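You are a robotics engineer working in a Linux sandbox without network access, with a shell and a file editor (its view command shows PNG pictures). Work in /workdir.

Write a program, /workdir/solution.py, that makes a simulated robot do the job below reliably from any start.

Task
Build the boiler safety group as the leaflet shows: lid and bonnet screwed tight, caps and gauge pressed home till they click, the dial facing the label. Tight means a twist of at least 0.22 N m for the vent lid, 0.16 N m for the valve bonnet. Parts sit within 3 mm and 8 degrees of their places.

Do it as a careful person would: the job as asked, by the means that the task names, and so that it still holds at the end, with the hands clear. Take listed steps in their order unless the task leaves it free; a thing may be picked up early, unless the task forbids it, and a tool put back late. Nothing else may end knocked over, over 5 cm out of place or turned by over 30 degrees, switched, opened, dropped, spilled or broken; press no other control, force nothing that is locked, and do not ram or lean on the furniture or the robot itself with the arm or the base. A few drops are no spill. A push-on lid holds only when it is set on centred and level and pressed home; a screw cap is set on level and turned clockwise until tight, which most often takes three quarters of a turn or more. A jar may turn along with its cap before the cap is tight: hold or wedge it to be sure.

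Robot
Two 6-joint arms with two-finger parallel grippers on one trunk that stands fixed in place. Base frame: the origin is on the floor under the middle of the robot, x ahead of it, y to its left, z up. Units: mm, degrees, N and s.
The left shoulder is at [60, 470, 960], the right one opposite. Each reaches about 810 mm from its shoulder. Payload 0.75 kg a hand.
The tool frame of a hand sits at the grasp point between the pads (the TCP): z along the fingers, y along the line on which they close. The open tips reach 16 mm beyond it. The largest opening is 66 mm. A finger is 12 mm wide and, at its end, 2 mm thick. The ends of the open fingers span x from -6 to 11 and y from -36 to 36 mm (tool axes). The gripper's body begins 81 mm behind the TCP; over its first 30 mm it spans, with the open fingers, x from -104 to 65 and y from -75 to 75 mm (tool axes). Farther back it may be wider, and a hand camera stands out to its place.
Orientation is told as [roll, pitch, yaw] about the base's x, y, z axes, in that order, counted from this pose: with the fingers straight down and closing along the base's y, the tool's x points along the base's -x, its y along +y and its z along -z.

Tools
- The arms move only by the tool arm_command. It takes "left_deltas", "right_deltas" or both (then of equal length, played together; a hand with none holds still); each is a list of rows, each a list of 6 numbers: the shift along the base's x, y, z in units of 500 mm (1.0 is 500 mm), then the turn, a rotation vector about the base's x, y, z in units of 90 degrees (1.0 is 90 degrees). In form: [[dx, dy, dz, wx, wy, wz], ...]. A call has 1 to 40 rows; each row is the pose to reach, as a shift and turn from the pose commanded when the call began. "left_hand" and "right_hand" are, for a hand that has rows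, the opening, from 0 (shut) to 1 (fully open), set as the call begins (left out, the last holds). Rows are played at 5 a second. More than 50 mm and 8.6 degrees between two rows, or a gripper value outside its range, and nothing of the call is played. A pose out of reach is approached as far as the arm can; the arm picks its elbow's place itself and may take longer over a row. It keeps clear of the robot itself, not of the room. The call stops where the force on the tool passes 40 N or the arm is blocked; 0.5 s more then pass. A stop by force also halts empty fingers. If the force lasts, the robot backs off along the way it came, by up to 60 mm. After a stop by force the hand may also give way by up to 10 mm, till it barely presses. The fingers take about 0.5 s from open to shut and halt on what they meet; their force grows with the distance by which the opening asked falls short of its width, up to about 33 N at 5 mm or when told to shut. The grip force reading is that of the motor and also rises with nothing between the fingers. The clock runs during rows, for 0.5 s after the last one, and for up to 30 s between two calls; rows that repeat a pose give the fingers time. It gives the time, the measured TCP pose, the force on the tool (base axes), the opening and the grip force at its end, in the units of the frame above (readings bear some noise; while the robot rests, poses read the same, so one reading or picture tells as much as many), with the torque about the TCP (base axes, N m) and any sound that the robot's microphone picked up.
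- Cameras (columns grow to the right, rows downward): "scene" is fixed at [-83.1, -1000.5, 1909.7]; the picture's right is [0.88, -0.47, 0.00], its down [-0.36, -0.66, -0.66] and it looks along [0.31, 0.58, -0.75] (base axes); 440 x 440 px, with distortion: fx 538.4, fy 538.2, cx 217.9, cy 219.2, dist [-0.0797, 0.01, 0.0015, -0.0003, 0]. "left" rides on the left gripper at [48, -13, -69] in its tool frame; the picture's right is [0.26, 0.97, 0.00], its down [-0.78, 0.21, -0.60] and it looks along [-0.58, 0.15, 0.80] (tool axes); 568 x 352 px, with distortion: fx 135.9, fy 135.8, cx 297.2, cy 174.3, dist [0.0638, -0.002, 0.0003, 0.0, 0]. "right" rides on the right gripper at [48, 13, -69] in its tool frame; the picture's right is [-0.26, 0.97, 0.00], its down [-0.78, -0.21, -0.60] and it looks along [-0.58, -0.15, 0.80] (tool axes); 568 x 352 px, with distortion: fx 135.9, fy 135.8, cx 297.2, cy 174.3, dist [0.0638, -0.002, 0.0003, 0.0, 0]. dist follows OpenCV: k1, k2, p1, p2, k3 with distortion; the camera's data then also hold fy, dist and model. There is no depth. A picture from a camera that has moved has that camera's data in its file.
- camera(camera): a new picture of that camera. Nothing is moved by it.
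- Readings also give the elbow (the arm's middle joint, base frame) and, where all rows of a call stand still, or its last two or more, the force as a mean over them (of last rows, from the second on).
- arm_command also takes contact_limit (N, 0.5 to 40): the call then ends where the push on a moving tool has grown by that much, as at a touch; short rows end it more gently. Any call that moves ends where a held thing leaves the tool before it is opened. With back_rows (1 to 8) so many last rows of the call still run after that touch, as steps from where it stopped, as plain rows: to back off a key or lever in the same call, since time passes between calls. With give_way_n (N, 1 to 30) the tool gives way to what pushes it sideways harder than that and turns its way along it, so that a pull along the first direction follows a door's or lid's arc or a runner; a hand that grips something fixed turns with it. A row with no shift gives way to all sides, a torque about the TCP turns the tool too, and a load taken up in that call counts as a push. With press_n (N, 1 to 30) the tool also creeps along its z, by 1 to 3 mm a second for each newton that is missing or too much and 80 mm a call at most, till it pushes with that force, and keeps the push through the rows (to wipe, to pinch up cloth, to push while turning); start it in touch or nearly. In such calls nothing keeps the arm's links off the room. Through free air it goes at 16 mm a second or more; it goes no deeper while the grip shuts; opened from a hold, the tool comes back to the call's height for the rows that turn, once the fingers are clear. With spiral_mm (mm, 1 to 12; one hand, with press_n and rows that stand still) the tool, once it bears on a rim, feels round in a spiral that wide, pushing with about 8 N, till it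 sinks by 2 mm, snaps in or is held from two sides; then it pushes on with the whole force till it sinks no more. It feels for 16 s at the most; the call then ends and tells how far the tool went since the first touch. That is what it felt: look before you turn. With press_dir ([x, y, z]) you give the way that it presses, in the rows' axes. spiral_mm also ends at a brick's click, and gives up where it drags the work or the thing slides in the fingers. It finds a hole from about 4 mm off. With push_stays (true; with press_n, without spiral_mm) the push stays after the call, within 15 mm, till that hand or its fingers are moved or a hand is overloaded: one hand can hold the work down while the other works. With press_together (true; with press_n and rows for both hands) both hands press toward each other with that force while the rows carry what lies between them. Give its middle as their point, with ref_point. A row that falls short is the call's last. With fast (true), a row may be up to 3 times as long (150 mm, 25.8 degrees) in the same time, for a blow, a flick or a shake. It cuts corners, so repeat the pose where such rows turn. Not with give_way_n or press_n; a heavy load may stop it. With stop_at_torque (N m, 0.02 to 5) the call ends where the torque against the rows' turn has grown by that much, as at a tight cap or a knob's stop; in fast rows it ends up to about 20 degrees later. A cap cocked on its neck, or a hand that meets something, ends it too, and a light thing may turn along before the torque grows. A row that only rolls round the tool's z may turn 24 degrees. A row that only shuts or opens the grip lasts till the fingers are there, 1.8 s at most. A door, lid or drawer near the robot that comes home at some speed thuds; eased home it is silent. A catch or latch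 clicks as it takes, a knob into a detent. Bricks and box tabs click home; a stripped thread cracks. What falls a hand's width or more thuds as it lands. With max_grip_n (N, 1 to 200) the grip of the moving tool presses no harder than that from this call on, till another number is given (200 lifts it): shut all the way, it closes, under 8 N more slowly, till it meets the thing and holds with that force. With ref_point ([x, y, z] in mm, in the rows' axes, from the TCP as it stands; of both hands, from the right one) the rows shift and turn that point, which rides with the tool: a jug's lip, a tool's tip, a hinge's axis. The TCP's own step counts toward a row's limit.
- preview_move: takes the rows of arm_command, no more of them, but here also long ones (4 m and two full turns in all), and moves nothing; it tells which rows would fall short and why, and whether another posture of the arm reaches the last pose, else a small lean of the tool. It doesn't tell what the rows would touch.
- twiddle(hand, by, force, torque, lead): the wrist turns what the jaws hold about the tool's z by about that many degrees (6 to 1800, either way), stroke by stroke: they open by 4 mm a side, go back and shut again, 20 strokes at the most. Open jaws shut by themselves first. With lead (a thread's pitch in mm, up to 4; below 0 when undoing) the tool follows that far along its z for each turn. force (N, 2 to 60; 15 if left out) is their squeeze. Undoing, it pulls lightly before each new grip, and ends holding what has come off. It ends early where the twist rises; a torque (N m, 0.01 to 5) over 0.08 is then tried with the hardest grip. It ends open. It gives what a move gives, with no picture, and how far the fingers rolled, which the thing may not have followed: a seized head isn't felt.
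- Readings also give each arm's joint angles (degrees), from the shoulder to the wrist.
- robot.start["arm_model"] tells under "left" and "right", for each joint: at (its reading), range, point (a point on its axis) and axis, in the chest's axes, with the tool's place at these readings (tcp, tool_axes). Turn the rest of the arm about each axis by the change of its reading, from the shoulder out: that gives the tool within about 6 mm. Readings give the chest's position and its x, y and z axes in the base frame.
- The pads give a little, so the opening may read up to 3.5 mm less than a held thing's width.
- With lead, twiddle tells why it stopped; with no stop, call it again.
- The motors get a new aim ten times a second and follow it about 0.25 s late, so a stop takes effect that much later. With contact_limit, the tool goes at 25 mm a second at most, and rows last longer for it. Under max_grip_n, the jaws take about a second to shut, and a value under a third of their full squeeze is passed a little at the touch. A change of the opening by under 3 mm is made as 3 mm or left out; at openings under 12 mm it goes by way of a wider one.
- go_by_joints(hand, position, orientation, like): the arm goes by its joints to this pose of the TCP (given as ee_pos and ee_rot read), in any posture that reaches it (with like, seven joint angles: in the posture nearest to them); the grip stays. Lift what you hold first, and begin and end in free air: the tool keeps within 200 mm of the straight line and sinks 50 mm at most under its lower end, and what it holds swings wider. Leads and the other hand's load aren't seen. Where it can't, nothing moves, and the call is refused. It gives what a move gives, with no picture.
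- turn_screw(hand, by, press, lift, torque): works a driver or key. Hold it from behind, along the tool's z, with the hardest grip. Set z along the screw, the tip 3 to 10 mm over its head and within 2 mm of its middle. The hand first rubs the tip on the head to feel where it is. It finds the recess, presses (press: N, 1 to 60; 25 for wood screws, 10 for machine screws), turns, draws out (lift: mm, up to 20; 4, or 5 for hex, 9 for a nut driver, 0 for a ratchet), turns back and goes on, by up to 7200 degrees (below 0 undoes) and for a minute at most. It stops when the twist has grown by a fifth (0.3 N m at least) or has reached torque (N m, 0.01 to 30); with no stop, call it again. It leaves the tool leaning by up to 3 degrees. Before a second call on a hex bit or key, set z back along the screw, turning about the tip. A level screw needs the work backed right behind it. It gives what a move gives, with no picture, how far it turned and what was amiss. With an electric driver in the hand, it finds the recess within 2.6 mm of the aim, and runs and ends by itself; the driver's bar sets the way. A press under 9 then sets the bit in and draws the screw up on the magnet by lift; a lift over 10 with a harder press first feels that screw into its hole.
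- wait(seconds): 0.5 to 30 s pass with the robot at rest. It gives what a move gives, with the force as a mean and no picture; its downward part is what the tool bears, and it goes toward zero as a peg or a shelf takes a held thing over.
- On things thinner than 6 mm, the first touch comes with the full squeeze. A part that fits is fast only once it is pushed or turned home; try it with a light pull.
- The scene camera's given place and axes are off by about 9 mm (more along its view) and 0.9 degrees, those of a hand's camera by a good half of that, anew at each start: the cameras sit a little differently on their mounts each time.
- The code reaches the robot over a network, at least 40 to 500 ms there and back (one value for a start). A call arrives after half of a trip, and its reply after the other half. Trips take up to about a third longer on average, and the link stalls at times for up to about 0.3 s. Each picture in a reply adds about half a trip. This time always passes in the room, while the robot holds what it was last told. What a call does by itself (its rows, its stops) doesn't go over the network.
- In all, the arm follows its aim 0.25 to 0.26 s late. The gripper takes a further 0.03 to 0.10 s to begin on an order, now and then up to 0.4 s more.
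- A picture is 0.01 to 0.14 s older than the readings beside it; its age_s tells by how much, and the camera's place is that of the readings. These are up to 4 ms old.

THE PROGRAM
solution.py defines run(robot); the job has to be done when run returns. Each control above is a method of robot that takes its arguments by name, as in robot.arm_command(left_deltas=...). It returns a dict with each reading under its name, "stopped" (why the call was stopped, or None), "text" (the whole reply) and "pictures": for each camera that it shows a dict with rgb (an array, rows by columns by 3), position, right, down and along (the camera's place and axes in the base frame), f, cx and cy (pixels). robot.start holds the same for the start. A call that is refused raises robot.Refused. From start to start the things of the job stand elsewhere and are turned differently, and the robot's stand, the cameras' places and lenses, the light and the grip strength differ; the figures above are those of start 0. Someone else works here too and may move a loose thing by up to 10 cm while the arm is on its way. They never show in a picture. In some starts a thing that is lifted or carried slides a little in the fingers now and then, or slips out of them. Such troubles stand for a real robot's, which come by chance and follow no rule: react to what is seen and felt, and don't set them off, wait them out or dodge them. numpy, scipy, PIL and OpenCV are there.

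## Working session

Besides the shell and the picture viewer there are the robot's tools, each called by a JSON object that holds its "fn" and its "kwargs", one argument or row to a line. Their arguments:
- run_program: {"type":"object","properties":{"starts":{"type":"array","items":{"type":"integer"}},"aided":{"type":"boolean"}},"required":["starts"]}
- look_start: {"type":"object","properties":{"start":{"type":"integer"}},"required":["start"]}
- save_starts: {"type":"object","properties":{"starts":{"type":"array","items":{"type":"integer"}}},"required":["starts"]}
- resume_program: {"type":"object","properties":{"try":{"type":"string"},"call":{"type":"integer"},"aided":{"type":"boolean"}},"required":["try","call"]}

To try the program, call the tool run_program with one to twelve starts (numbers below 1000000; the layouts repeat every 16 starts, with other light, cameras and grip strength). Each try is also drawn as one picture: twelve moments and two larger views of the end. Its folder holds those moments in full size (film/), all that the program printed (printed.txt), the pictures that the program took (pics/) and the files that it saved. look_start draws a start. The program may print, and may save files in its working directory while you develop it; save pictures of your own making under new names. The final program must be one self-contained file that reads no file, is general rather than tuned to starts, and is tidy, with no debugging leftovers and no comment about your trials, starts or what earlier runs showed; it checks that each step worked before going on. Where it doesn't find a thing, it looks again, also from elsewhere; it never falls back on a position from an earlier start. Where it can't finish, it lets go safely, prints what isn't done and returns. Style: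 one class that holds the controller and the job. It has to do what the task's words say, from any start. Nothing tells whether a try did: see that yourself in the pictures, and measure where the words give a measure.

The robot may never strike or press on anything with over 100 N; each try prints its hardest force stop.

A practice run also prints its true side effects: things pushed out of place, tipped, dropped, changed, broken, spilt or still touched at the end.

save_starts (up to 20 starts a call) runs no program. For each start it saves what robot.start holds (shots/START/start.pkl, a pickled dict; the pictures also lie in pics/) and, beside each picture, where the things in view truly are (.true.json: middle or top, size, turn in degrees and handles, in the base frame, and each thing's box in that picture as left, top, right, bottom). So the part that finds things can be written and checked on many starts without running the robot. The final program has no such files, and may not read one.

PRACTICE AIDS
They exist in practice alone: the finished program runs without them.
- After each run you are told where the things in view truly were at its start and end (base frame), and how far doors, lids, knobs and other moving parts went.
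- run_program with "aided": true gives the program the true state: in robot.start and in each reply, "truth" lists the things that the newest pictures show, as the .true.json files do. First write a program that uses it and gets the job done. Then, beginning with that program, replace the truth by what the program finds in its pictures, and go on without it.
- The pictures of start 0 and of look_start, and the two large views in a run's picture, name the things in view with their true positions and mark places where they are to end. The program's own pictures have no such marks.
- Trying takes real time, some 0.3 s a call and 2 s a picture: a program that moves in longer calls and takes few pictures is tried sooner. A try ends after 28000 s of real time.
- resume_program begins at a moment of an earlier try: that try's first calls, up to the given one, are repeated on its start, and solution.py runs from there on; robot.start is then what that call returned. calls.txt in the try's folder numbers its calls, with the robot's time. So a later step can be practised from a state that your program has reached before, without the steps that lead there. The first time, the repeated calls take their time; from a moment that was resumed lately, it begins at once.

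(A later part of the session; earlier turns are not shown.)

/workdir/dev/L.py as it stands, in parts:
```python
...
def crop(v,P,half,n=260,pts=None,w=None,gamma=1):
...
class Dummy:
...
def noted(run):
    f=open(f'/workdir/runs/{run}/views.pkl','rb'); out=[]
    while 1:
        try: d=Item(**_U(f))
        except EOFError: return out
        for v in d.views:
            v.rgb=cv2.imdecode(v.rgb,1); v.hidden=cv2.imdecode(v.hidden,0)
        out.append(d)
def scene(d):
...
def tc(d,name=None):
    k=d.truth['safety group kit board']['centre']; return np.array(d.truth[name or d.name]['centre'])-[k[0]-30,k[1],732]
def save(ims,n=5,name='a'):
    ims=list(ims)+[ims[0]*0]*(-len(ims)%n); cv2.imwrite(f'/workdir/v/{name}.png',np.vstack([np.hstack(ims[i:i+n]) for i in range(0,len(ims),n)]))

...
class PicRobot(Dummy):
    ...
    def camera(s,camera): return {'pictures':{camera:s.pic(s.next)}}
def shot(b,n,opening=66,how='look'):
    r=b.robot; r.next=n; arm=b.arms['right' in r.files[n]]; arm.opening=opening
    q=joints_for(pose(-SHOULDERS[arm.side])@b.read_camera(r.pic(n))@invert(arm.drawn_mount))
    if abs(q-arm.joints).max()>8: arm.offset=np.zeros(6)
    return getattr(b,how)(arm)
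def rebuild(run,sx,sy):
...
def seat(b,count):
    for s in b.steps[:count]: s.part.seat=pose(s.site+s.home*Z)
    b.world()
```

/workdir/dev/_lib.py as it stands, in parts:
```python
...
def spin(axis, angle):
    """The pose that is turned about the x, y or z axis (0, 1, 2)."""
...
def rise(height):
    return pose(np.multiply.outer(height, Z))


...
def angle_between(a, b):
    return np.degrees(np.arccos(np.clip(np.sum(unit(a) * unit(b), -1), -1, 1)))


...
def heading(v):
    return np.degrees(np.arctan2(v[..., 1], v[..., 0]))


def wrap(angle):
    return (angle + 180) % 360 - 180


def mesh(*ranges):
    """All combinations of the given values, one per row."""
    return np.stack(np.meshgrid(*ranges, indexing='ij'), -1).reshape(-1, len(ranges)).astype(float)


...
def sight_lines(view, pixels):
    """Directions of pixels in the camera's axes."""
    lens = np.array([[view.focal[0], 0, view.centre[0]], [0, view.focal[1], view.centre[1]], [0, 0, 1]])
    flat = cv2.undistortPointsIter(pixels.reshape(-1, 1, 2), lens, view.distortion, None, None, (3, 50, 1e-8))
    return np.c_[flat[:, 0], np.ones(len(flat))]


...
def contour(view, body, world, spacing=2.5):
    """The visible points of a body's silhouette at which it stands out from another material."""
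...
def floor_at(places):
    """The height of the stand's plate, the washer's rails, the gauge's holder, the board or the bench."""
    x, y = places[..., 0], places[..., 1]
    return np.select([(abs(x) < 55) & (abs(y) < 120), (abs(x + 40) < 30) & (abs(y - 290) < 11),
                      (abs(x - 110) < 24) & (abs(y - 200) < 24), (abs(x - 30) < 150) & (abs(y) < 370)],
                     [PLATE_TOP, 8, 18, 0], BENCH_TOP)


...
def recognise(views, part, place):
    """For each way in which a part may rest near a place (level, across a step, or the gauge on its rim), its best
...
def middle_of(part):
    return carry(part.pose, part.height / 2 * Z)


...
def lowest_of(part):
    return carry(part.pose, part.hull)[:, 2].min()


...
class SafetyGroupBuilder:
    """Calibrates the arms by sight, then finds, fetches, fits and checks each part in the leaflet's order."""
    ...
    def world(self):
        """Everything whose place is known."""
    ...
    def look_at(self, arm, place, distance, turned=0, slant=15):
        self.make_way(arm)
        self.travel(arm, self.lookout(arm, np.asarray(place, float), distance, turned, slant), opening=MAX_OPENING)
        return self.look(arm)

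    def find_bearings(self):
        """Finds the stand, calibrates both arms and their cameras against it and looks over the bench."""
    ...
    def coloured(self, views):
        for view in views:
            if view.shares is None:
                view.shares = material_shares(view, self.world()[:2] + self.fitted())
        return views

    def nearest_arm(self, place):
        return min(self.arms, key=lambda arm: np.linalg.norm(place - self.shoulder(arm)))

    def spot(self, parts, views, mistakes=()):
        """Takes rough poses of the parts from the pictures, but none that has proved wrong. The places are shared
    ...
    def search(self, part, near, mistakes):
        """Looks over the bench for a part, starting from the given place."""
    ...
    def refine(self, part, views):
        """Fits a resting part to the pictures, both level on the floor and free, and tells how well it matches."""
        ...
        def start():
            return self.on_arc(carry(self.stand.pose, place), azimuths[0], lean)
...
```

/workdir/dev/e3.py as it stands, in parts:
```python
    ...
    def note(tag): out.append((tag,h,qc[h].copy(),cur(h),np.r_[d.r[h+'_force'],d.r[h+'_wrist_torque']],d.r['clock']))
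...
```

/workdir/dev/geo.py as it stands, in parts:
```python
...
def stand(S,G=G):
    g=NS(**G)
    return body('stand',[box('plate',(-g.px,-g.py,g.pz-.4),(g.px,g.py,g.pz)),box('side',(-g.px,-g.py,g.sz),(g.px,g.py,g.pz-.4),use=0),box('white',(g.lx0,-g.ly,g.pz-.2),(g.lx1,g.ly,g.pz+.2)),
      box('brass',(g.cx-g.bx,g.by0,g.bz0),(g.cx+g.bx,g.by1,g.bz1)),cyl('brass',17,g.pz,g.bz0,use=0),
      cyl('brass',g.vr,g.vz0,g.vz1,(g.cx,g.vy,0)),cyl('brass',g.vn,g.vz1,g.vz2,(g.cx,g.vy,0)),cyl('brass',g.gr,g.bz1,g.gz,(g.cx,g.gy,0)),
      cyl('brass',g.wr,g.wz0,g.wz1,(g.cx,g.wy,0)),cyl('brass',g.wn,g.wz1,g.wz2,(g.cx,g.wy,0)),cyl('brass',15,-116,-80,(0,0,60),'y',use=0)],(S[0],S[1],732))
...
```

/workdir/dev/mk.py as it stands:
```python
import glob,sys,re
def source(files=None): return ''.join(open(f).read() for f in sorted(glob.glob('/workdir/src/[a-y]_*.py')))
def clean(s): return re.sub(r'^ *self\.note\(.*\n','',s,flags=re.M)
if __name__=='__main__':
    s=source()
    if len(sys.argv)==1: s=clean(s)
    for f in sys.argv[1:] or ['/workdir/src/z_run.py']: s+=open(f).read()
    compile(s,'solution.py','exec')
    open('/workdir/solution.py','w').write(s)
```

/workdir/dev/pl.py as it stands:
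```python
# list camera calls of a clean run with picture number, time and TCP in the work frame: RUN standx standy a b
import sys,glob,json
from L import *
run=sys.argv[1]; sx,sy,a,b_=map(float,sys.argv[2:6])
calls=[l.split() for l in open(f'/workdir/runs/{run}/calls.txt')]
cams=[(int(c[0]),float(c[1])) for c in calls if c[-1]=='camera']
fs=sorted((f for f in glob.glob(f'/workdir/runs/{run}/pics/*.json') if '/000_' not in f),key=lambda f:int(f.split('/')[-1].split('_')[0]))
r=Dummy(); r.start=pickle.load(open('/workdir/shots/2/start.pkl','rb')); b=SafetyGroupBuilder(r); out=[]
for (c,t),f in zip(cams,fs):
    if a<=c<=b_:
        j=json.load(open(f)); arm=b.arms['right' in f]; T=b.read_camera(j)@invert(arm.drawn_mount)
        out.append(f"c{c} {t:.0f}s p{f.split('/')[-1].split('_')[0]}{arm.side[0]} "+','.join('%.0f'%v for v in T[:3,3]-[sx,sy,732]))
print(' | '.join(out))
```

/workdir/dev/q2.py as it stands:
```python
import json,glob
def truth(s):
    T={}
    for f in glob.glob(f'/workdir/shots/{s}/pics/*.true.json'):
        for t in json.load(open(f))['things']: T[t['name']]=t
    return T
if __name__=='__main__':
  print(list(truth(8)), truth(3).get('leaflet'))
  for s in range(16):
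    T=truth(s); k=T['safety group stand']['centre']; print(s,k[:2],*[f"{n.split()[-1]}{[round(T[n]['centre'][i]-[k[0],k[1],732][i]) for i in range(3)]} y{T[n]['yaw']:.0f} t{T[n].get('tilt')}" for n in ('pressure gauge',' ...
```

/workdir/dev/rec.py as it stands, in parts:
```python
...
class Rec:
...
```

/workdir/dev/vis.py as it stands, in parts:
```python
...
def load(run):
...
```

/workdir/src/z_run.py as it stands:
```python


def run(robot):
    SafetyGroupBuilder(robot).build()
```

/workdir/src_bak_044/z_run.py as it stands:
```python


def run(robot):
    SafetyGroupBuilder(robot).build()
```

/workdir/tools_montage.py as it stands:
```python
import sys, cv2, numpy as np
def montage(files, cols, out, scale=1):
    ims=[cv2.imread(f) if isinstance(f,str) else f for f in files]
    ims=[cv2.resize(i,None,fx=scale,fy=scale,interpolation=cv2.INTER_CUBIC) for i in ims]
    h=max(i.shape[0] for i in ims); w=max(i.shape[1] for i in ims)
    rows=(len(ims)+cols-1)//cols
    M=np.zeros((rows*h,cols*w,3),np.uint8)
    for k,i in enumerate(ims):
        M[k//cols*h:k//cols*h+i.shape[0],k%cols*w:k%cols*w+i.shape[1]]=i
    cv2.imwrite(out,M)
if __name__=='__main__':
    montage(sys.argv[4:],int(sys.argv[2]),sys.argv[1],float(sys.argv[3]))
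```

View /workdir/v/a.png

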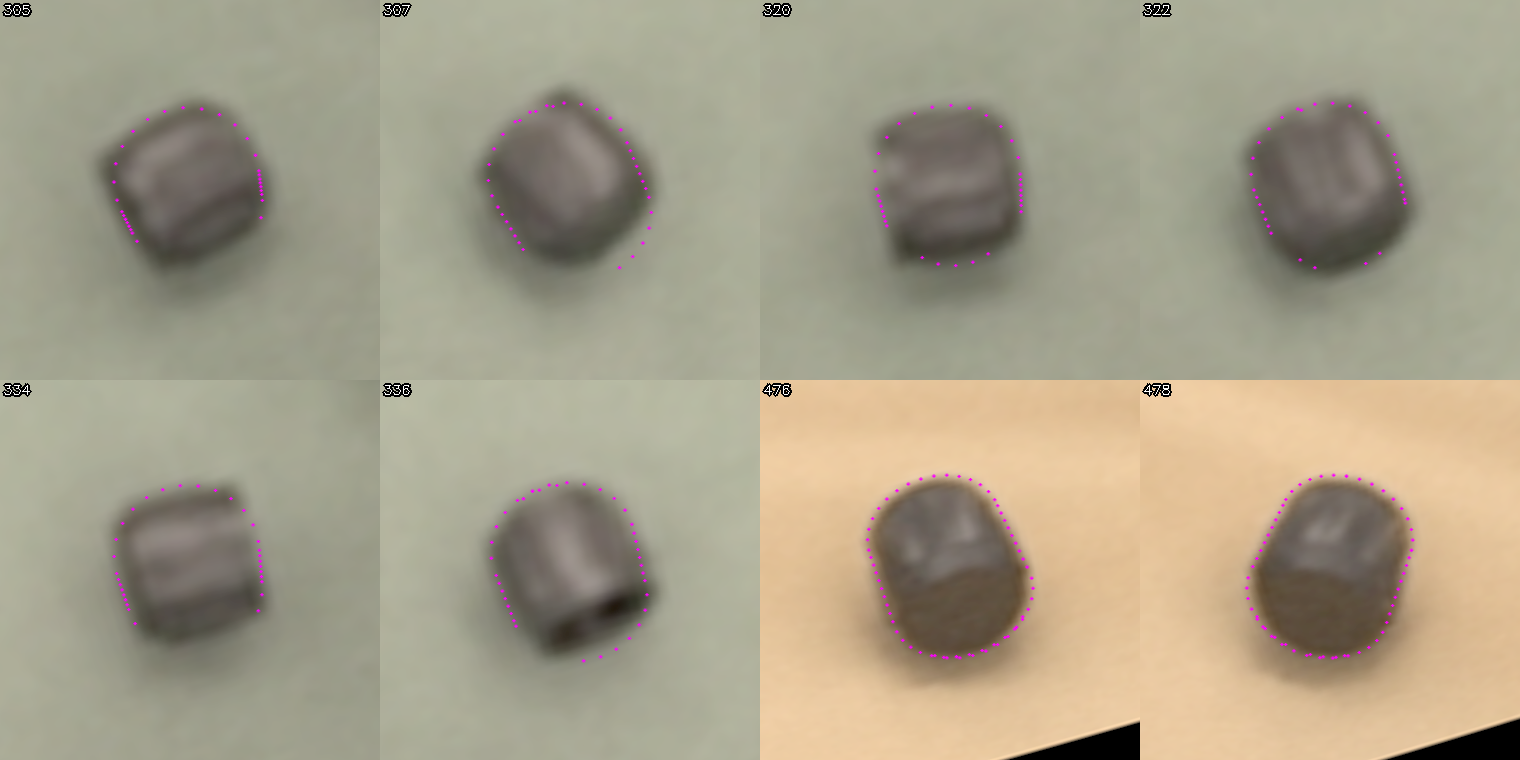

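```bash
cd /workdir/dev; cat > z21.py <<'E'
from L import *
for s in range(16):
    T=truth(s); k=T['safety group stand']['centre']
    print(s,*[(n[-9:],(np.array(T[n]['centre'])-[k[0],k[1],732]).round().tolist(),T[n]['tilt']) for n in ('vent cap','valve cap','spring collar') if n in T])
D=[]
for f in sorted(glob.glob('/workdir/runs/*/views.pkl')):
    run=f.split('/')[-2]
    try: N=noted(run)
    except Exception as e: print(run,'bad'); continue
    for d in N:
        if d.tag=='find' and d.name in ('vent cap','valve cap','spring collar') and d.name in d.truth and len(d.views)>1 and 'safety group kit board' in d.truth:
            D.append((run,d.n,d.name,d.truth[d.name]['tilt']))
print(len(D)); print([d for d in D if d[3]>10])
print(sum(d[2]=='vent cap' for d in D))
E
timeout 550 python z21.py; sed -n '/^def find_edges/,/^def find_stand/p' ../src/c_edges.py
```

```text
0 ('vent cap', [16.0, 361.0, 7.0], 0) ('valve cap', [-112.0, -155.0, 9.0], 0) ('ng collar', [-24.0, -206.0, 4.0], 0)
1 ('vent cap', [60.0, 381.0, -5.0], 0) ('valve cap', [-57.0, -242.0, 9.0], 0) ('ng collar', [-115.0, -76.0, 4.0], 0)
2 ('vent cap', [77.0, 134.0, 7.0], 0) ('valve cap', [-119.0, -262.0, 9.0], 0) ('ng collar', [-96.0, -323.0, 4.0], 0)
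3 ('vent cap', [71.0, 198.0, 7.0], 0) ('valve cap', [21.0, -243.0, 9.0], 0) ('ng collar', [-110.0, -185.0, 4.0], 0)
4 ('vent cap', [-21.0, 360.0, 7.0], 0) ('valve cap', [-64.0, -347.0, 9.0], 0) ('ng collar', [-144.0, -129.0, -7.0], 0)
5 ('vent cap', [-132.0, -11.0, -5.0], 0) ('valve cap', [-92.0, -231.0, 9.0], 0) ('ng collar', [-85.0, -299.0, 4.0], 0)
6 ('vent cap', [-80.0, 197.0, 7.0], 0) ('valve cap', [-63.0, -270.0, 9.0], 0) ('ng collar', [-117.0, -70.0, 4.0], 0)
7 ('vent cap', [44.0, 367.0, 7.0], 0) ('valve cap', [-103.0, -79.0, 9.0], 0) ('ng collar', [-58.0, -189.0, 4.0], 0)
8 ('vent cap', [-107.0, 179.0, 7.0], 0) ('valve cap', [-95.0, -343.0, 9.0], 0) ('ng collar', [52.0, -145.0, 4.0], 0)
9 ('vent cap', [-90.0, 111.0, 7.0], 0) ('valve cap', [7.0, -336.0, 9.0], 0) ('ng collar', [-63.0, -231.0, 4.0], 0)
10 ('vent cap', [-119.0, 278.0, 7.0], 0) ('valve cap', [4.0, -169.0, 9.0], 0) ('ng collar', [20.0, -395.0, -7.0], 0)
11 ('vent cap', [46.0, 283.0, 7.0], 0) ('valve cap', [-139.0, -173.0, -3.0], 0) ('ng collar', [-85.0, -99.0, 4.0], 0)
12 ('vent cap', [-111.0, 242.0, 7.0], 0) ('valve cap', [-36.0, -322.0, 9.0], 0) ('ng collar', [-134.0, 18.0, -7.0], 0)
13 ('vent cap', [-25.0, 155.0, 7.0], 0) ('valve cap', [-104.0, -191.0, 9.0], 0) ('ng collar', [-113.0, -61.0, 4.0], 0)
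14 ('vent cap', [-94.0, 414.0, -4.0], 90) ('valve cap', [-131.0, -295.0, 4.0], 33) ('ng collar', [-42.0, -313.0, 4.0], 0)
15 ('vent cap', [12.0, 275.0, 7.0], 0) ('valve cap', [8.0, -249.0, 9.0], 0) ('ng collar', [-1.0, -178.0, 4.0], 0)
75
[('035_start174', 188, 'vent cap', 90), ('035_start174', 479, 'valve cap', 32), ('037_start160', 247, 'vent cap', 90), ('037_start160', 269, 'vent cap', 180), ('037_start160', 285, 'vent cap', 90), ('037_start160', 346, 'valve cap', 90), ('037_start160', 369, 'valve cap', 180)]
27
def find_edges(view, edges, radius):
    """Pixels from each edge point to the matching colour step in the picture, and how far that is trusted."""
    if not len(edges.point):
        return np.zeros(0), np.zeros(0)
    steps = np.arange(-radius - 3, radius + 3.01, .5)
    pixels = edges.pixel[:, None] + edges.across[:, None] * steps[:, None]
    aside = edges.across[:, None, ::-1] * [.8, -.8]
    colours = sum(sample(view.rgb, pixels + k * aside, cv2.INTER_CUBIC) / 3 for k in (-1, 0, 1))
    tone = log_colour(colours) - view.balance - COLOUR_MEAN[edges.outside, None]
    shade = np.clip(np.einsum('nkc,nc->nk', tone, CONTRAST[edges.inside, edges.outside]), -.1, 1)
    drop = (shade[:, 2:-10] + shade[:, 3:-9] + shade[:, 4:-8] - shade[:, 8:-4] - shade[:, 9:-3] - shade[:, 10:-2]) / 3
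    score = drop * (1 - .35 * (steps[6:-6] / (radius + .5)) ** 2)
    score[sample(view.hidden, pixels[:, 6:-6], cv2.INTER_NEAREST, 1) > 0] = 0
    rows, best = np.arange(len(score)), score.argmax(1)
    strength = drop[rows, best] * (score[rows, best] > 0)
    mix = np.einsum('nkc,nc->nk', colours, colours[rows, best + 2] - colours[rows, best + 10])
    slope = np.zeros_like(mix)
    slope[:, 2:-2] = mix[:, :-4] + mix[:, 1:-3] - mix[:, 3:-1] - mix[:, 4:]
    peak = best + 3 + slope[rows[:, None], best[:, None] + np.arange(3, 10)].argmax(1)
    before, top, after = (slope[rows, peak + k] for k in (-1, 0, 1))
    offset = steps[peak] + .5 * np.clip(.5 * (before - after) / np.minimum(before - 2 * top + after, -1e-6), -.5, .5)
    return offset, np.clip((strength - .2) / .3, 0, 1) * (top >= np.maximum(before, after))


def edge_motion(edges, pivot):
    """Pixels that each edge point moves per mm and degree of its body's motion about the pivot."""
    push = edges.normal * edges.gain[:, None]
    return np.c_[push, np.radians(np.cross(edges.point - pivot, push))]


def align(frame, spread, measure, radii):
    """Moves a pose, known to the given covariance, till the edges that measure(pose, radius) finds fit it.
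    Columns of the edges' motion beyond the sixth stand for errors of the measurement, each with a spread of 1."""
    start, fit = frame, None
    for radius in radii:
        motion, offset, trust = measure(frame, radius)
        step, firmness, noise = np.zeros(motion.shape[1]), np.eye(motion.shape[1]), max(.7, radius / 3)
        firmness[:6, :6] = np.linalg.inv(spread)
        for _ in range(6):
            weight = trust / (1 + ((offset - motion @ step) / max(.8, .5 * radius)) ** 2) ** 2
            lever = motion.T * weight / noise ** 2
            step = np.linalg.solve(lever @ motion + firmness, lever @ offset + firmness[:, :6] @ gap(start, frame))
        frame = nudge(frame, step[:6])
        fit = Item(pose=frame, information=lever @ motion, pull=lever @ (offset - motion @ step), count=len(offset),
                   support=weight.sum() / max(len(offset), 1))
    return fit


def behind_fingers(origin, directions, opening):
    """Which rays, given in the tool frame, run through a finger."""
    hit = np.zeros(len(directions), bool)
    for side in (-1, 1):
        start, ways = origin * [1, side, 1] - Y * opening / 2, (directions * [1, side, 1]).astype(np.float32)
        for front, back in zip(FINGER, FINGER[1:]):
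            slope = (back - front)[1:] / (back - front)[0]
            signs = np.array([-1, 1, -1, 1])
            faces = np.vstack([signs[:, None] * np.c_[np.eye(2)[[0, 0, 1, 1]], -slope], Z, -Z])
            limits = np.r_[signs * (front[1:] - slope * front[0]), front[0], -back[0]]
            rate = faces.astype(np.float32) @ ways.T + 1e-9
            reach = (limits - faces @ start).astype(np.float32)[:, None] / rate
            hit |= np.where(rate < 0, reach, 0).max(0) < np.where(rate > 0, reach, 1e9).min(0)
    return hit


def finger_edges(view, opening):
    """The sharp edges of both fingers, for a view whose camera is given in the tool frame."""
    pieces = []
    for side in (-1, 1):
        corners = (FINGER_CORNERS + Y * opening / 2) * [1, side, 1]
        for a, b, count in ((0, 1, 3), (1, 2, 24), (0, 3, 16)):
            points = np.linspace(corners[a], corners[b], count + 2)[1:-1]
            pieces.append((points, np.tile(corners[b] - corners[a], (count, 1)), points - corners.mean(0)))
    edges = edge_points(view, *map(np.vstack, zip(*pieces)))
    edges.inside, edges.outside = (np.full(len(edges.point), MATERIAL[name]) for name in ('finger', 'room'))
    return edges


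def camera_mount(views, drawn):
    """Where the camera truly sits in the tool frame, from how it sees the fingers."""
    views = [Item(**dict(vars(view), camera=drawn, hidden=0 * view.hidden)) for view in views]
    shifts = mesh(*[np.arange(-18, 18.1, 1.5)] * 3)
    score = -np.sum(shifts ** 2, 1) / 3000
    for view in views[:3]:
        edges = subset(finger_edges(view, view.opening), slice(None, None, 2))
        pixels = project(view, edges.point - shifts[:, None])
        light = cv2.GaussianBlur(log_colour(view.rgb)[..., 0], (0, 0), 1.2)
        rise_across = sample(light, pixels + 3 * edges.across) - sample(light, pixels - 3 * edges.across)
        score += np.clip(rise_across, -.3, 1).mean(1)

    def measure(mount, radius):
        found = []
        for view in views:
            view.camera = mount
            edges = finger_edges(view, view.opening)
            found.append((-edge_motion(edges, mount[:3, 3]), *find_edges(view, edges, radius)))
        return map(np.concatenate, zip(*found))
    return align(nudge(drawn, np.r_[shifts[score.argmax()], 0, 0, 0]), variance(5, .2), measure, (6, 4, 3, 2, 2)).pose


def variance(shift, angle):
    """The covariance of a pose from the spread of its shift and of its turn."""
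    return np.diag(np.r_[np.ones(3) * shift, np.ones(3) * angle] ** 2)


def hinged(spread, axes, lever):
    """A covariance that is told in other axes and about a pivot; the lever leads from there to the pose."""
    change = np.kron(np.eye(2), axes)
    change[:3, 3:] = np.radians(np.cross(axes.T, lever).T)
    return change @ spread @ change.T


def material_odds(view):
    """For each pixel, the likelihood of each material."""
    tone = log_colour(cv2.GaussianBlur(view.rgb, (0, 0), .6)) - view.balance
    tone[..., 1] += (view.rgb[..., 0] > 249) * np.clip(-tone[..., 1], 0, .12)
    odds = [(1 + np.sum(((tone - mean) / spread) ** 2, -1) / 6) ** -4.5 / spread.prod()
            for mean, spread in zip(COLOUR_MEAN.astype(np.float32), COLOUR_SPREAD.astype(np.float32))]
    odds[MATERIAL['brass']] += np.float32(3000) * ((view.rgb[..., 0] > 247) & (view.rgb[..., 1] > 232))
    return dict(zip(COLOURS, odds))


def from_above(view, image, places, height):
    """An image of the view laid onto a level grid of places, and where that grid is in sight."""
    points = np.concatenate([places, np.full(places.shape[:-1] + (1,), height)], -1)
    pixels = project(view, points)
    local = carry(invert(view.camera), points)
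    seen = (sample(view.hidden, pixels, cv2.INTER_NEAREST, 1) == 0) & (local[..., 2] > 0)
    return sample(image, pixels) * seen, seen


def find_stand(view):
```

```bash
cd /workdir/dev; python pl.py 044_start206 473 70 150 330 | tr '|' '\n' | awk -F'[ ,]+' '{print}' | grep -E ",4[0-9][0-9]," ; python pl.py 050_start209 473 70 1 1 >/dev/null; python - <<'E'
from L import *
print(truth(1)['safety group stand']['centre'])
E
python pl.py 050_start209 $(python -c "
from L import *
print(*truth(1)['safety group stand']['centre'][:2])") 150 400 | tr '|' '\n' | grep -E ",(3[5-9][0-9]|4[0-9][0-9]),"
```

```text
 c318 677s p361l -102,435,113 
 c320 681s p363l -113,411,115 
 c326 697s p370l -91,406,46
[523.0, -30.0, 782.0]
 c204 483s p241l 62,399,109 
 c206 488s p243l 42,376,115 
 c208 492s p246l 13,416,99 
 c210 496s p248l 10,415,98 
 c212 500s p250l -1,363,107 
 c217 511s p255l 61,397,113 
 c219 515s p257l 39,381,115 
 c221 522s p260l 50,381,52 
```

```bash
cd /workdir/dev; cat > z22.py <<'E'
from L import *
D=[]
def pack(run,n,name,tilt,views,stand,poses,P):
    for v in views:
        v.shares=None
    V=[dict({k:x for k,x in vars(v).items() if k in('camera','focal','centre','distortion','hidden','balance')},rgb=v.rgb.astype(np.uint8)) for v in views]
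    D.append(dict(run=run,n=n,name=name,tilt=tilt,views=V,stand=stand,poses=poses,P=np.array(P,float)))
for f in sorted(glob.glob('/workdir/runs/*/views.pkl')):
    run=f.split('/')[-2]
    try: N=noted(run)
    except Exception as e: continue
    for d in N:
        if d.tag=='find' and d.name in ('vent cap','valve cap','spring collar') and d.name in d.truth and len(d.views)>1 and 'safety group kit board' in d.truth:
            if d.name!='vent cap' and d.truth[d.name]['tilt']<10 and len(D)%2: continue
            scene(d); pack(run,d.n,d.name,d.truth[d.name]['tilt'],d.views,d.stand,{k:p for k,p in d.poses.items() if k!=d.name},tc(d))
for run,sx,sy,items in (('055_start222',473,70,(((305,307),[-94,414,-4],90),((320,322),[-92,416,-4],90),((334,336),[-13,412,-4],90),((476,478),[-52,193,8],90))),
    ('044_start206',473,70,(((361,363),[-94,414,-4],90),)),('050_start209',523,-30,(((241,243),[60,381,-5],0),((255,257),[60,381,-5],0)))):
    b=rebuild(run,sx,sy); seat(b,3)
    for ns,P,tilt in items: pack(run,ns[0],'vent cap',tilt,[shot(b,n) for n in ns],b.stand.pose,{},P)
pickle.dump(D,open('caps.pkl','wb')); print(len(D))
E
timeout 580 python z22.py
```

```text
58
```

```bash
cd /workdir/dev; cat > z23.py <<'E'
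from L import *
D=pickle.load(open('caps.pkl','rb')); r=Dummy(); r.start=pickle.load(open('/workdir/shots/2/start.pkl','rb')); b=SafetyGroupBuilder(r); b.note=lambda *a,**k:None
half=int(sys.argv[1]); rays={}
for d in D[half::2]:
    if d['name']!='vent cap' and d['tilt']<10: continue
    V=[Item(**v) for v in d['views']]
    for v in V:
        v.rgb=v.rgb.astype(np.float32); v.shares=None; v.arm=Item(rays=sight_lines(v,mesh(np.arange(.5,352,2),np.arange(.5,568,2))[:,::-1].copy()))
    for n,p in b.parts.items(): p.pose=d['poses'].get(n)
    b.stand.pose=d['stand']; g=b.parts[d['name']]; b.coloured(V); out=[]
    for s,f in sorted(recognise(V,g,d['P']),key=lambda p:-abs(p[1][2,2])):
        g.pose=f; A=b.refine(g,V); fa=g.pose
        B=[]
        for ff in (f,f@rise(g.height)@spin(1,180)):
            per=[]
            for v in V:
                g.pose=ff; g.pose=rise(floor_at(middle_of(g))-lowest_of(g))@ff; per.append(b.refine(g,[v]))
            B.append(np.mean(per))
        out.append('t%3.0f s%.2f A%.2f B%.2f/%.2f'%(angle_between(f[:3,2],Z),s,A,*B))
    print(d['run'][:3],d['run'][9:],d['name'][:5],'%3d'%d['tilt'],len(V),' | '.join(out[:3]),flush=True)
E
timeout 570 python z23.py 0 > a.out 2>&1 & timeout 570 python z23.py 1 > b.out 2>&1; wait; cat a.out b.out | sort -k3,3 -k4,4n
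```

```text
035 174 valve  32 2 t  0 s0.63 A0.71 B0.57/0.57 | t 30 s0.69 A0.72 B0.74/0.74 | t 90 s0.61 A0.60 B0.52/0.51
037 160 valve  90 2 t  0 s0.48 A0.39 B0.43/0.43 | t 90 s0.66 A0.73 B0.75/0.66
037 160 valve 180 2 t  0 s0.69 A0.68 B0.70/0.70 | t 90 s0.61 A0.53 B0.45/0.46
035 160 vent    0 2 t  0 s0.67 A0.77 B0.76/0.75 | t 30 s0.55 A0.76 B0.59/0.58 | t 90 s0.60 A0.62 B0.62/0.59
035 161 vent    0 2 t  0 s0.54 A0.53 B0.54/0.54 | t 30 s0.55 A0.50 B0.54/0.53 | t 90 s0.57 A0.49 B0.46/0.44
035 162 vent    0 2 t  0 s0.70 A0.74 B0.75/0.74 | t 90 s0.63 A0.57 B0.58/0.56
035 164 vent    0 2 t  0 s0.63 A0.77 B0.78/0.76 | t 30 s0.55 A0.57 B0.59/0.58 | t 90 s0.57 A0.58 B0.60/0.56
035 165 vent    0 2 t  0 s0.48 A0.47 B0.49/0.48 | t 90 s0.49 A0.38 B0.42/0.39
035 167 vent    0 2 t  0 s0.63 A0.69 B0.68/0.67 | t 30 s0.56 A0.56 B0.58/0.57 | t 90 s0.59 A0.54 B0.54/0.49
035 168 vent    0 2 t  0 s0.71 A0.79 B0.78/0.77 | t 90 s0.63 A0.58 B0.59/0.57
035 171 vent    0 2 t  0 s0.64 A0.78 B0.78/0.76 | t 90 s0.60 A0.59 B0.59/0.60
035 172 vent    0 2 t  0 s0.65 A0.78 B0.78/0.76 | t 30 s0.58 A0.57 B0.60/0.57 | t 90 s0.60 A0.58 B0.60/0.55
037 160 vent    0 2 t  0 s0.69 A0.73 B0.74/0.72 | t 30 s0.53 A0.73 B0.54/0.52 | t 90 s0.60 A0.57 B0.58/0.53
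039 166 vent    0 2 t  0 s0.63 A0.70 B0.71/0.69 | t 90 s0.59 A0.53 B0.54/0.51
039 169 vent    0 2 t  0 s0.66 A0.74 B0.69/0.68 | t 90 s0.60 A0.53 B0.52/0.51
039 170 vent    0 2 t  0 s0.58 A0.63 B0.64/0.63 | t 30 s0.53 A0.58 B0.58/0.55 | t 90 s0.56 A0.47 B0.47/0.47
039 175 vent    0 2 t  0 s0.64 A0.67 B0.67/0.65 | t 90 s0.57 A0.47 B0.47/0.45
039 183 vent    0 2 t  0 s0.65 A0.68 B0.66/0.64 | t 30 s0.57 A0.58 B0.58/0.57 | t 90 s0.60 A0.50 B0.48/0.45
039 187 vent    0 2 t  0 s0.63 A0.70 B0.69/0.68 | t 90 s0.57 A0.50 B0.50/0.45
041 179 vent    0 2 t  0 s0.64 A0.64 B0.61/0.61 | t 90 s0.59 A0.46 B0.46/0.41
041 185 vent    0 2 t  0 s0.61 A0.73 B0.68/0.66 | t 90 s0.57 A0.49 B0.50/0.48
041 188 vent    0 3 t  0 s0.59 A0.74 B0.73/0.72 | t 30 s0.48 A0.53 B0.54/0.54 | t 90 s0.56 A0.51 B0.52/0.51
041 189 vent    0 2 t  0 s0.56 A0.69 B0.69/0.68 | t 90 s0.53 A0.54 B0.53/0.51
041 191 vent    0 2 t  0 s0.31 A0.57 B0.37/0.35 | t 90 s0.30 A0.37 B0.26/0.26
041 191 vent    0 2 t  0 s0.62 A0.72 B0.69/0.67 | t 90 s0.58 A0.50 B0.51/0.46
041 191 vent    0 2 t  0 s0.65 A0.73 B0.67/0.66 | t 90 s0.60 A0.48 B0.49/0.46
050 209 vent    0 2 t  0 s0.52 A0.49 B0.49/0.48 | t 30 s0.51 A0.50 B0.53/0.53 | t 90 s0.54 A0.46 B0.45/0.45
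050 209 vent    0 2 t  0 s0.53 A0.51 B0.51/0.52 | t 30 s0.51 A0.48 B0.51/0.52 | t 90 s0.55 A0.45 B0.44/0.47
035 174 vent   90 2 t  0 s0.50 A0.50 B0.47/0.46 | t 90 s0.51 A0.59 B0.59/0.56
037 160 vent   90 2 t  0 s0.64 A0.63 B0.60/0.59 | t 90 s0.68 A0.74 B0.75/0.72
037 160 vent   90 2 t  0 s0.65 A0.66 B0.61/0.60 | t 90 s0.69 A0.68 B0.70/0.74
044 206 vent   90 2 t  0 s0.46 A0.50 B0.50/0.48 | t 90 s0.47 A0.44 B0.46/0.46
055 222 vent   90 2 t  0 s0.45 A0.55 B0.47/0.47 | t 90 s0.46 A0.56 B0.52/0.56
055 222 vent   90 2 t  0 s0.47 A0.63 B0.59/0.58 | t 90 s0.51 A0.59 B0.65/0.61
055 222 vent   90 2 t  0 s0.48 A0.60 B0.57/0.56 | t 90 s0.50 A0.61 B0.60/0.62
055 222 vent   90 2 t  0 s0.68 A0.59 B0.60/0.59 | t 90 s0.68 A0.72 B0.71/0.72
037 160 vent  180 2 t  0 s0.66 A0.68 B0.69/0.68 | t 90 s0.61 A0.52 B0.52/0.55
```

```bash
cd /workdir/dev; cat > z24.py <<'E'

def run(robot):
    r=Rec(robot); b=SafetyGroupBuilder(r)
    b.find_bearings(); b.spot(b.parts.values(), b.views); g=b.parts['vent cap']
    if g.pose is None: b.search(g,0*Z,[])
    place=middle_of(g); arm=b.nearest_arm(place)
    for slant in (25,50):
        for turned in (-80,-40,0,40,80):
            v=b.look_at(arm,place,150,turned,slant); b.note('side',g,turned,slant,v.camera[:3,3],views=[v])
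E
python mk.py rec.py dbg.py z24.py
```

```text
(no output)
```

{"fn": "run_program", "kwargs": {
  "starts": [222,206,209,165],
  "aided": true
}}

```text
start 222: the program ran to its end; ended at 129 s after 60 calls; force stops 0; side effects: none; picture: runs/057_start222/film.png
truly, at the start (base frame, mm): float middle [514.0, 491.0, 736.0], turned -3.0 degrees; fibre washer middle [433.0, 360.0, 741.0], turned -90.0 degrees; valve spindle middle [358.0, 93.0, 762.0], turned 119.0 degrees; spring middle [389.0, -109.0, 749.0], turned -13.0 degrees; spring collar middle [431.0, -243.0, 736.0], turned -112.0 degrees; vent lid middle [601.0, 401.0, 748.0], turned -120.0 degrees; vent cap middle [379.0, 484.0, 728.0], turned 171.0 degrees; valve bonnet middle [612.0, -12.0, 750.0], turned 83.0 degrees; valve cap middle [342.0, -225.0, 736.0], turned 18.0 degrees; pressure gauge middle [573.0, 222.0, 744.0], turned 85.0 degrees; safety group stand middle [473.0, 70.0, 782.0], turned -90.0 degrees; safety group kit board middle [503.0, 70.0, 735.0], turned -90.0 degrees
truly, at the end (base frame, mm): float middle [514.0, 491.0, 736.0], turned -3.0 degrees; fibre washer middle [433.0, 360.0, 741.0], turned -90.0 degrees; valve spindle middle [358.0, 93.0, 762.0], turned 119.0 degrees; spring middle [389.0, -109.0, 749.0], turned -13.0 degrees; spring collar middle [431.0, -243.0, 736.0], turned -112.0 degrees; vent lid middle [601.0, 401.0, 748.0], turned -120.0 degrees; vent cap middle [379.0, 484.0, 728.0], turned 171.0 degrees; valve bonnet middle [612.0, -12.0, 750.0], turned 83.0 degrees; valve cap middle [342.0, -225.0, 736.0], turned 18.0 degrees; pressure gauge middle [573.0, 222.0, 744.0], turned 85.0 degrees; blue thermometer middle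 [598.0, 574.0, 743.0], turned -90.0 degrees; red thermometer middle [598.0, 646.0, 743.0], turned -90.0 degrees; square parts block middle [629.0, 610.0, 733.0], turned -90.0 degrees; air vent middle [660.0, 574.0, 762.0], turned -90.0 degrees; blue valve cap middle [583.0, 715.0, 735.0], turned -90.0 degrees; air vent middle [660.0, 646.0, 762.0], turned -90.0 degrees

start 206: the program ran to its end; ended at 149 s after 60 calls; force stops 0; side effects: none; picture: runs/057_start206/film.png
truly, at the start (base frame, mm): float middle [514.0, 491.0, 736.0], turned -3.0 degrees; fibre washer middle [433.0, 360.0, 741.0], turned -90.0 degrees; valve spindle middle [358.0, 93.0, 762.0], turned 119.0 degrees; spring middle [389.0, -109.0, 749.0], turned -13.0 degrees; spring collar middle [431.0, -243.0, 736.0], turned -112.0 degrees; vent lid middle [601.0, 401.0, 748.0], turned -120.0 degrees; vent cap middle [379.0, 484.0, 728.0], turned 171.0 degrees; valve bonnet middle [612.0, -12.0, 750.0], turned 83.0 degrees; valve cap middle [342.0, -225.0, 736.0], turned 18.0 degrees; pressure gauge middle [573.0, 222.0, 744.0], turned 85.0 degrees; safety group stand middle [473.0, 70.0, 782.0], turned -90.0 degrees; safety group kit board middle [503.0, 70.0, 735.0], turned -90.0 degrees
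truly, at the end (base frame, mm): float middle [514.0, 491.0, 736.0], turned -3.0 degrees; fibre washer middle [433.0, 360.0, 741.0], turned -90.0 degrees; valve spindle middle [358.0, 93.0, 762.0], turned 119.0 degrees; spring middle [389.0, -109.0, 749.0], turned -13.0 degrees; spring collar middle [431.0, -243.0, 736.0], turned -112.0 degrees; vent lid middle [601.0, 401.0, 748.0], turned -120.0 degrees; vent cap middle [379.0, 484.0, 728.0], turned 171.0 degrees; valve bonnet middle [612.0, -12.0, 750.0], turned 83.0 degrees; valve cap middle [342.0, -225.0, 736.0], turned 18.0 degrees; pressure gauge middle [573.0, 222.0, 744.0], turned 85.0 degrees; blue thermometer middle [598.0, 574.0, 743.0], turned -90.0 degrees; red thermometer middle [598.0, 646.0, 743.0], turned -90.0 degrees; square parts block middle [629.0, 610.0, 733.0], turned -90.0 degrees; air vent middle [660.0, 574.0, 762.0], turned -90.0 degrees; blue valve cap middle [583.0, 715.0, 735.0], turned -90.0 degrees; air vent middle [660.0, 646.0, 762.0], turned -90.0 degrees

start 209: the program ran to its end; ended at 146 s after 60 calls; force stops 0; side effects: none; picture: runs/057_start209/film.png
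truly, at the start (base frame, mm): float middle [386.0, 137.0, 744.0], turned 156.0 degrees; fibre washer middle [483.0, 260.0, 741.0], turned -90.0 degrees; valve spindle middle [385.0, -152.0, 750.0], turned 61.0 degrees; spring middle [594.0, -265.0, 749.0], turned -88.0 degrees; spring collar middle [408.0, -106.0, 736.0], turned -147.0 degrees; vent lid middle [677.0, 247.0, 748.0], turned 136.0 degrees; vent cap middle [583.0, 351.0, 727.0], turned 59.0 degrees; valve bonnet middle [661.0, -132.0, 750.0], turned -75.0 degrees; valve cap middle [466.0, -272.0, 741.0], turned 38.0 degrees; pressure gauge middle [675.0, 147.0, 744.0], turned 121.0 degrees; safety group stand middle [523.0, -30.0, 782.0], turned -90.0 degrees; safety group kit board middle [553.0, -30.0, 735.0], turned -90.0 degrees
truly, at the end (base frame, mm): float middle [386.0, 137.0, 744.0], turned 156.0 degrees; fibre washer middle [483.0, 260.0, 741.0], turned -90.0 degrees; valve spindle middle [385.0, -152.0, 750.0], turned 61.0 degrees; spring middle [594.0, -265.0, 749.0], turned -88.0 degrees; spring collar middle [408.0, -106.0, 736.0], turned -147.0 degrees; vent lid middle [677.0, 247.0, 748.0], turned 136.0 degrees; vent cap middle [583.0, 351.0, 727.0], turned 59.0 degrees; valve bonnet middle [661.0, -132.0, 750.0], turned -75.0 degrees; valve cap middle [466.0, -272.0, 741.0], turned 38.0 degrees; pressure gauge middle [675.0, 147.0, 744.0], turned 121.0 degrees; blue thermometer middle [648.0, 474.0, 743.0], turned -90.0 degrees; air vent middle [710.0, 474.0, 762.0], turned -90.0 degrees; square parts block middle [679.0, 510.0, 733.0], turned -90.0 degrees; red thermometer middle [648.0, 546.0, 743.0], turned -90.0 degrees; air vent middle [710.0, 546.0, 762.0], turned -90.0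 degrees; safety group stand middle [523.0, -30.0, 782.0], turned -90.0 degrees

start 165: the program ran to its end; ended at 139 s after 60 calls; force stops 0; side effects: none; picture: runs/057_start165/film.png
truly, at the start (base frame, mm): float middle [509.0, 287.0, 756.0], turned 73.0 degrees; fibre washer middle [433.0, 310.0, 741.0], turned -90.0 degrees; valve spindle middle [546.0, -126.0, 762.0], turned 28.0 degrees; spring middle [382.0, -127.0, 749.0], turned 61.0 degrees; spring collar middle [388.0, -279.0, 736.0], turned 167.0 degrees; vent lid middle [612.0, 161.0, 748.0], turned -145.0 degrees; vent cap middle [341.0, 9.0, 727.0], turned 128.0 degrees; valve bonnet middle [561.0, -481.0, 738.0], turned -117.0 degrees; valve cap middle [381.0, -211.0, 741.0], turned 68.0 degrees; pressure gauge middle [632.0, 52.0, 744.0], turned 83.0 degrees; safety group stand middle [473.0, 20.0, 782.0], turned -90.0 degrees; safety group kit board middle [503.0, 20.0, 735.0], turned -90.0 degrees
truly, at the end (base frame, mm): float middle [509.0, 287.0, 756.0], turned 73.0 degrees; fibre washer middle [433.0, 310.0, 741.0], turned -90.0 degrees; valve spindle middle [546.0, -126.0, 762.0], turned 28.0 degrees; spring middle [382.0, -127.0, 749.0], turned 61.0 degrees; spring collar middle [388.0, -279.0, 736.0], turned 167.0 degrees; vent lid middle [612.0, 161.0, 748.0], turned -145.0 degrees; vent cap middle [341.0, 9.0, 727.0], turned 128.0 degrees; valve bonnet middle [561.0, -481.0, 738.0], turned -117.0 degrees; valve cap middle [381.0, -211.0, 741.0], turned 68.0 degrees; pressure gauge middle [632.0, 52.0, 744.0], turned 83.0 degrees; safety group stand middle [473.0, 20.0, 782.0], turned -90.0 degrees; safety group kit board middle [503.0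, 20.0, 735.0], turned -90.0 degrees
```

```bash
cd /workdir/dev; cat > z25.py <<'E'
from L import *
r=Dummy(); r.start=pickle.load(open('/workdir/shots/2/start.pkl','rb')); b=SafetyGroupBuilder(r); b.note=lambda *a,**k:None
ims=[]
for run in sys.argv[2:]:
    N=noted(run); V=[]
    for d in N: scene(d); V+=d.views
    for n,p in b.parts.items(): p.pose=d.poses.get(n)
    b.stand.pose=d.stand; g=b.parts['vent cap']; P=tc(d); b.coloured(V); t=d.truth['vent cap']
    H=sorted(recognise([V[1],V[3]],g,P),key=lambda p:-abs(p[1][2,2])); up=H[0][1]; ly=[f for s,f in H if abs(f[2,2])<.01][0]
    print(run,'tilt',t['tilt'],'true axis',t['yaw']-90,'found',round(heading(ly[:3,2])))
    for v in V:
        row=[]
        for f in (up,ly):
            B=[]
            for ff in (f,f@rise(g.height)@spin(1,180)):
                g.pose=ff; g.pose=rise(floor_at(middle_of(g))-lowest_of(g))@ff; B.append((b.refine(g,[v]),g.pose))
            s,g.pose=max(B,key=lambda p:p[0]); row.append(s)
            if (f is ly)==(t['tilt']>45): pts=contour(v,g,b.world(),1.5).point; M=middle_of(g)
        e=P-v.camera[:3,3]
        print('   slant %2.0f az-axis %4.0f dist %3.0f  up %.2f ly %.2f  diff %+.2f'%(angle_between(e,-Z),wrap(2*(heading(e)-heading(ly[:3,2])))/2,np.linalg.norm(e),*row,row[0]-row[1]),flush=True)
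        ims.append(crop(v,M,18,170,pts,gamma=.7))
save(ims,10,sys.argv[1])
E
timeout 570 python z25.py a 057_start222 057_start206 > a.out 2>&1 & timeout 570 python z25.py b 057_start209 057_start165 > b.out 2>&1; wait; cat a.out b.out; python -c "
import cv2,numpy as np
cv2.imwrite('/workdir/v/a.png',np.vstack([cv2.imread('/workdir/v/a.png'),cv2.imread('/workdir/v/b.png')]))"
```

```text
057_start222 tilt 90 true axis 81.0 found 60
   slant 27 az-axis   37 dist 192  up 0.63 ly 0.60  diff +0.03
   slant 26 az-axis   80 dist 191  up 0.51 ly 0.63  diff -0.12
   slant 26 az-axis  -62 dist 189  up 0.58 ly 0.60  diff -0.02
   slant 25 az-axis  -20 dist 191  up 0.42 ly 0.45  diff -0.03
   slant 25 az-axis   22 dist 189  up 0.63 ly 0.55  diff +0.08
   slant 51 az-axis   41 dist 194  up 0.53 ly 0.57  diff -0.05
   slant 46 az-axis   80 dist 190  up 0.50 ly 0.49  diff +0.01
   slant 46 az-axis   81 dist 191  up 0.50 ly 0.58  diff -0.09
   slant 49 az-axis    3 dist 188  up 0.49 ly 0.57  diff -0.08
   slant 50 az-axis   23 dist 188  up 0.51 ly 0.53  diff -0.03
057_start206 tilt 90 true axis 81.0 found 90
   slant 28 az-axis   11 dist 194  up 0.56 ly 0.66  diff -0.09
   slant 27 az-axis   51 dist 191  up 0.49 ly 0.62  diff -0.13
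   slant 26 az-axis   88 dist 198  up 0.56 ly 0.58  diff -0.02
   slant 25 az-axis  -49 dist 194  up 0.45 ly 0.57  diff -0.11
   slant 24 az-axis  -11 dist 192  up 0.67 ly 0.61  diff +0.06
   slant 51 az-axis   11 dist 195  up 0.51 ly 0.64  diff -0.12
   slant 45 az-axis   51 dist 197  up 0.52 ly 0.60  diff -0.08
   slant 46 az-axis   51 dist 195  up 0.49 ly 0.55  diff -0.06
   slant 50 az-axis  -29 dist 192  up 0.53 ly 0.65  diff -0.11
   slant 50 az-axis  -10 dist 192  up 0.61 ly 0.65  diff -0.03
057_start209 tilt 0 true axis -31.0 found 110
   slant 24 az-axis  -26 dist 181  up 0.43 ly 0.43  diff +0.00
   slant 24 az-axis   14 dist 182  up 0.52 ly 0.46  diff +0.06
   slant 25 az-axis   58 dist 183  up 0.46 ly 0.46  diff +0.00
   slant 25 az-axis  -82 dist 182  up 0.55 ly 0.43  diff +0.12
   slant 25 az-axis  -43 dist 186  up 0.68 ly 0.51  diff +0.17
   slant 49 az-axis  -24 dist 182  up 0.24 ly 0.24  diff +0.00
   slant 49 az-axis   17 dist 180  up 0.36 ly 0.28  diff +0.08
   slant 49 az-axis   36 dist 183  up 0.33 ly 0.38  diff -0.05
   slant 49 az-axis  -83 dist 184  up 0.56 ly 0.49  diff +0.07
   slant 49 az-axis  -44 dist 185  up 0.66 ly 0.45  diff +0.21
057_start165 tilt 0 true axis 38.0 found 20
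   slant 26 az-axis   24 dist 194  up 0.71 ly 0.60  diff +0.11
   slant 26 az-axis   64 dist 199  up 0.52 ly 0.51  diff +0.01
   slant 25 az-axis  -73 dist 193  up 0.55 ly 0.47  diff +0.09
   slant 26 az-axis  -35 dist 195  up 0.52 ly 0.46  diff +0.05
   slant 24 az-axis    5 dist 197  up 0.45 ly 0.43  diff +0.02
   slant 41 az-axis   25 dist 197  up 0.62 ly 0.54  diff +0.07
   slant 50 az-axis   63 dist 198  up 0.54 ly 0.49  diff +0.05
   slant 46 az-axis  -75 dist 195  up 0.40 ly 0.43  diff -0.03
   slant 45 az-axis  -35 dist 196  up 0.48 ly 0.38  diff +0.09
   slant 45 az-axis    4 dist 193  up 0.49 ly 0.47  diff +0.01
```

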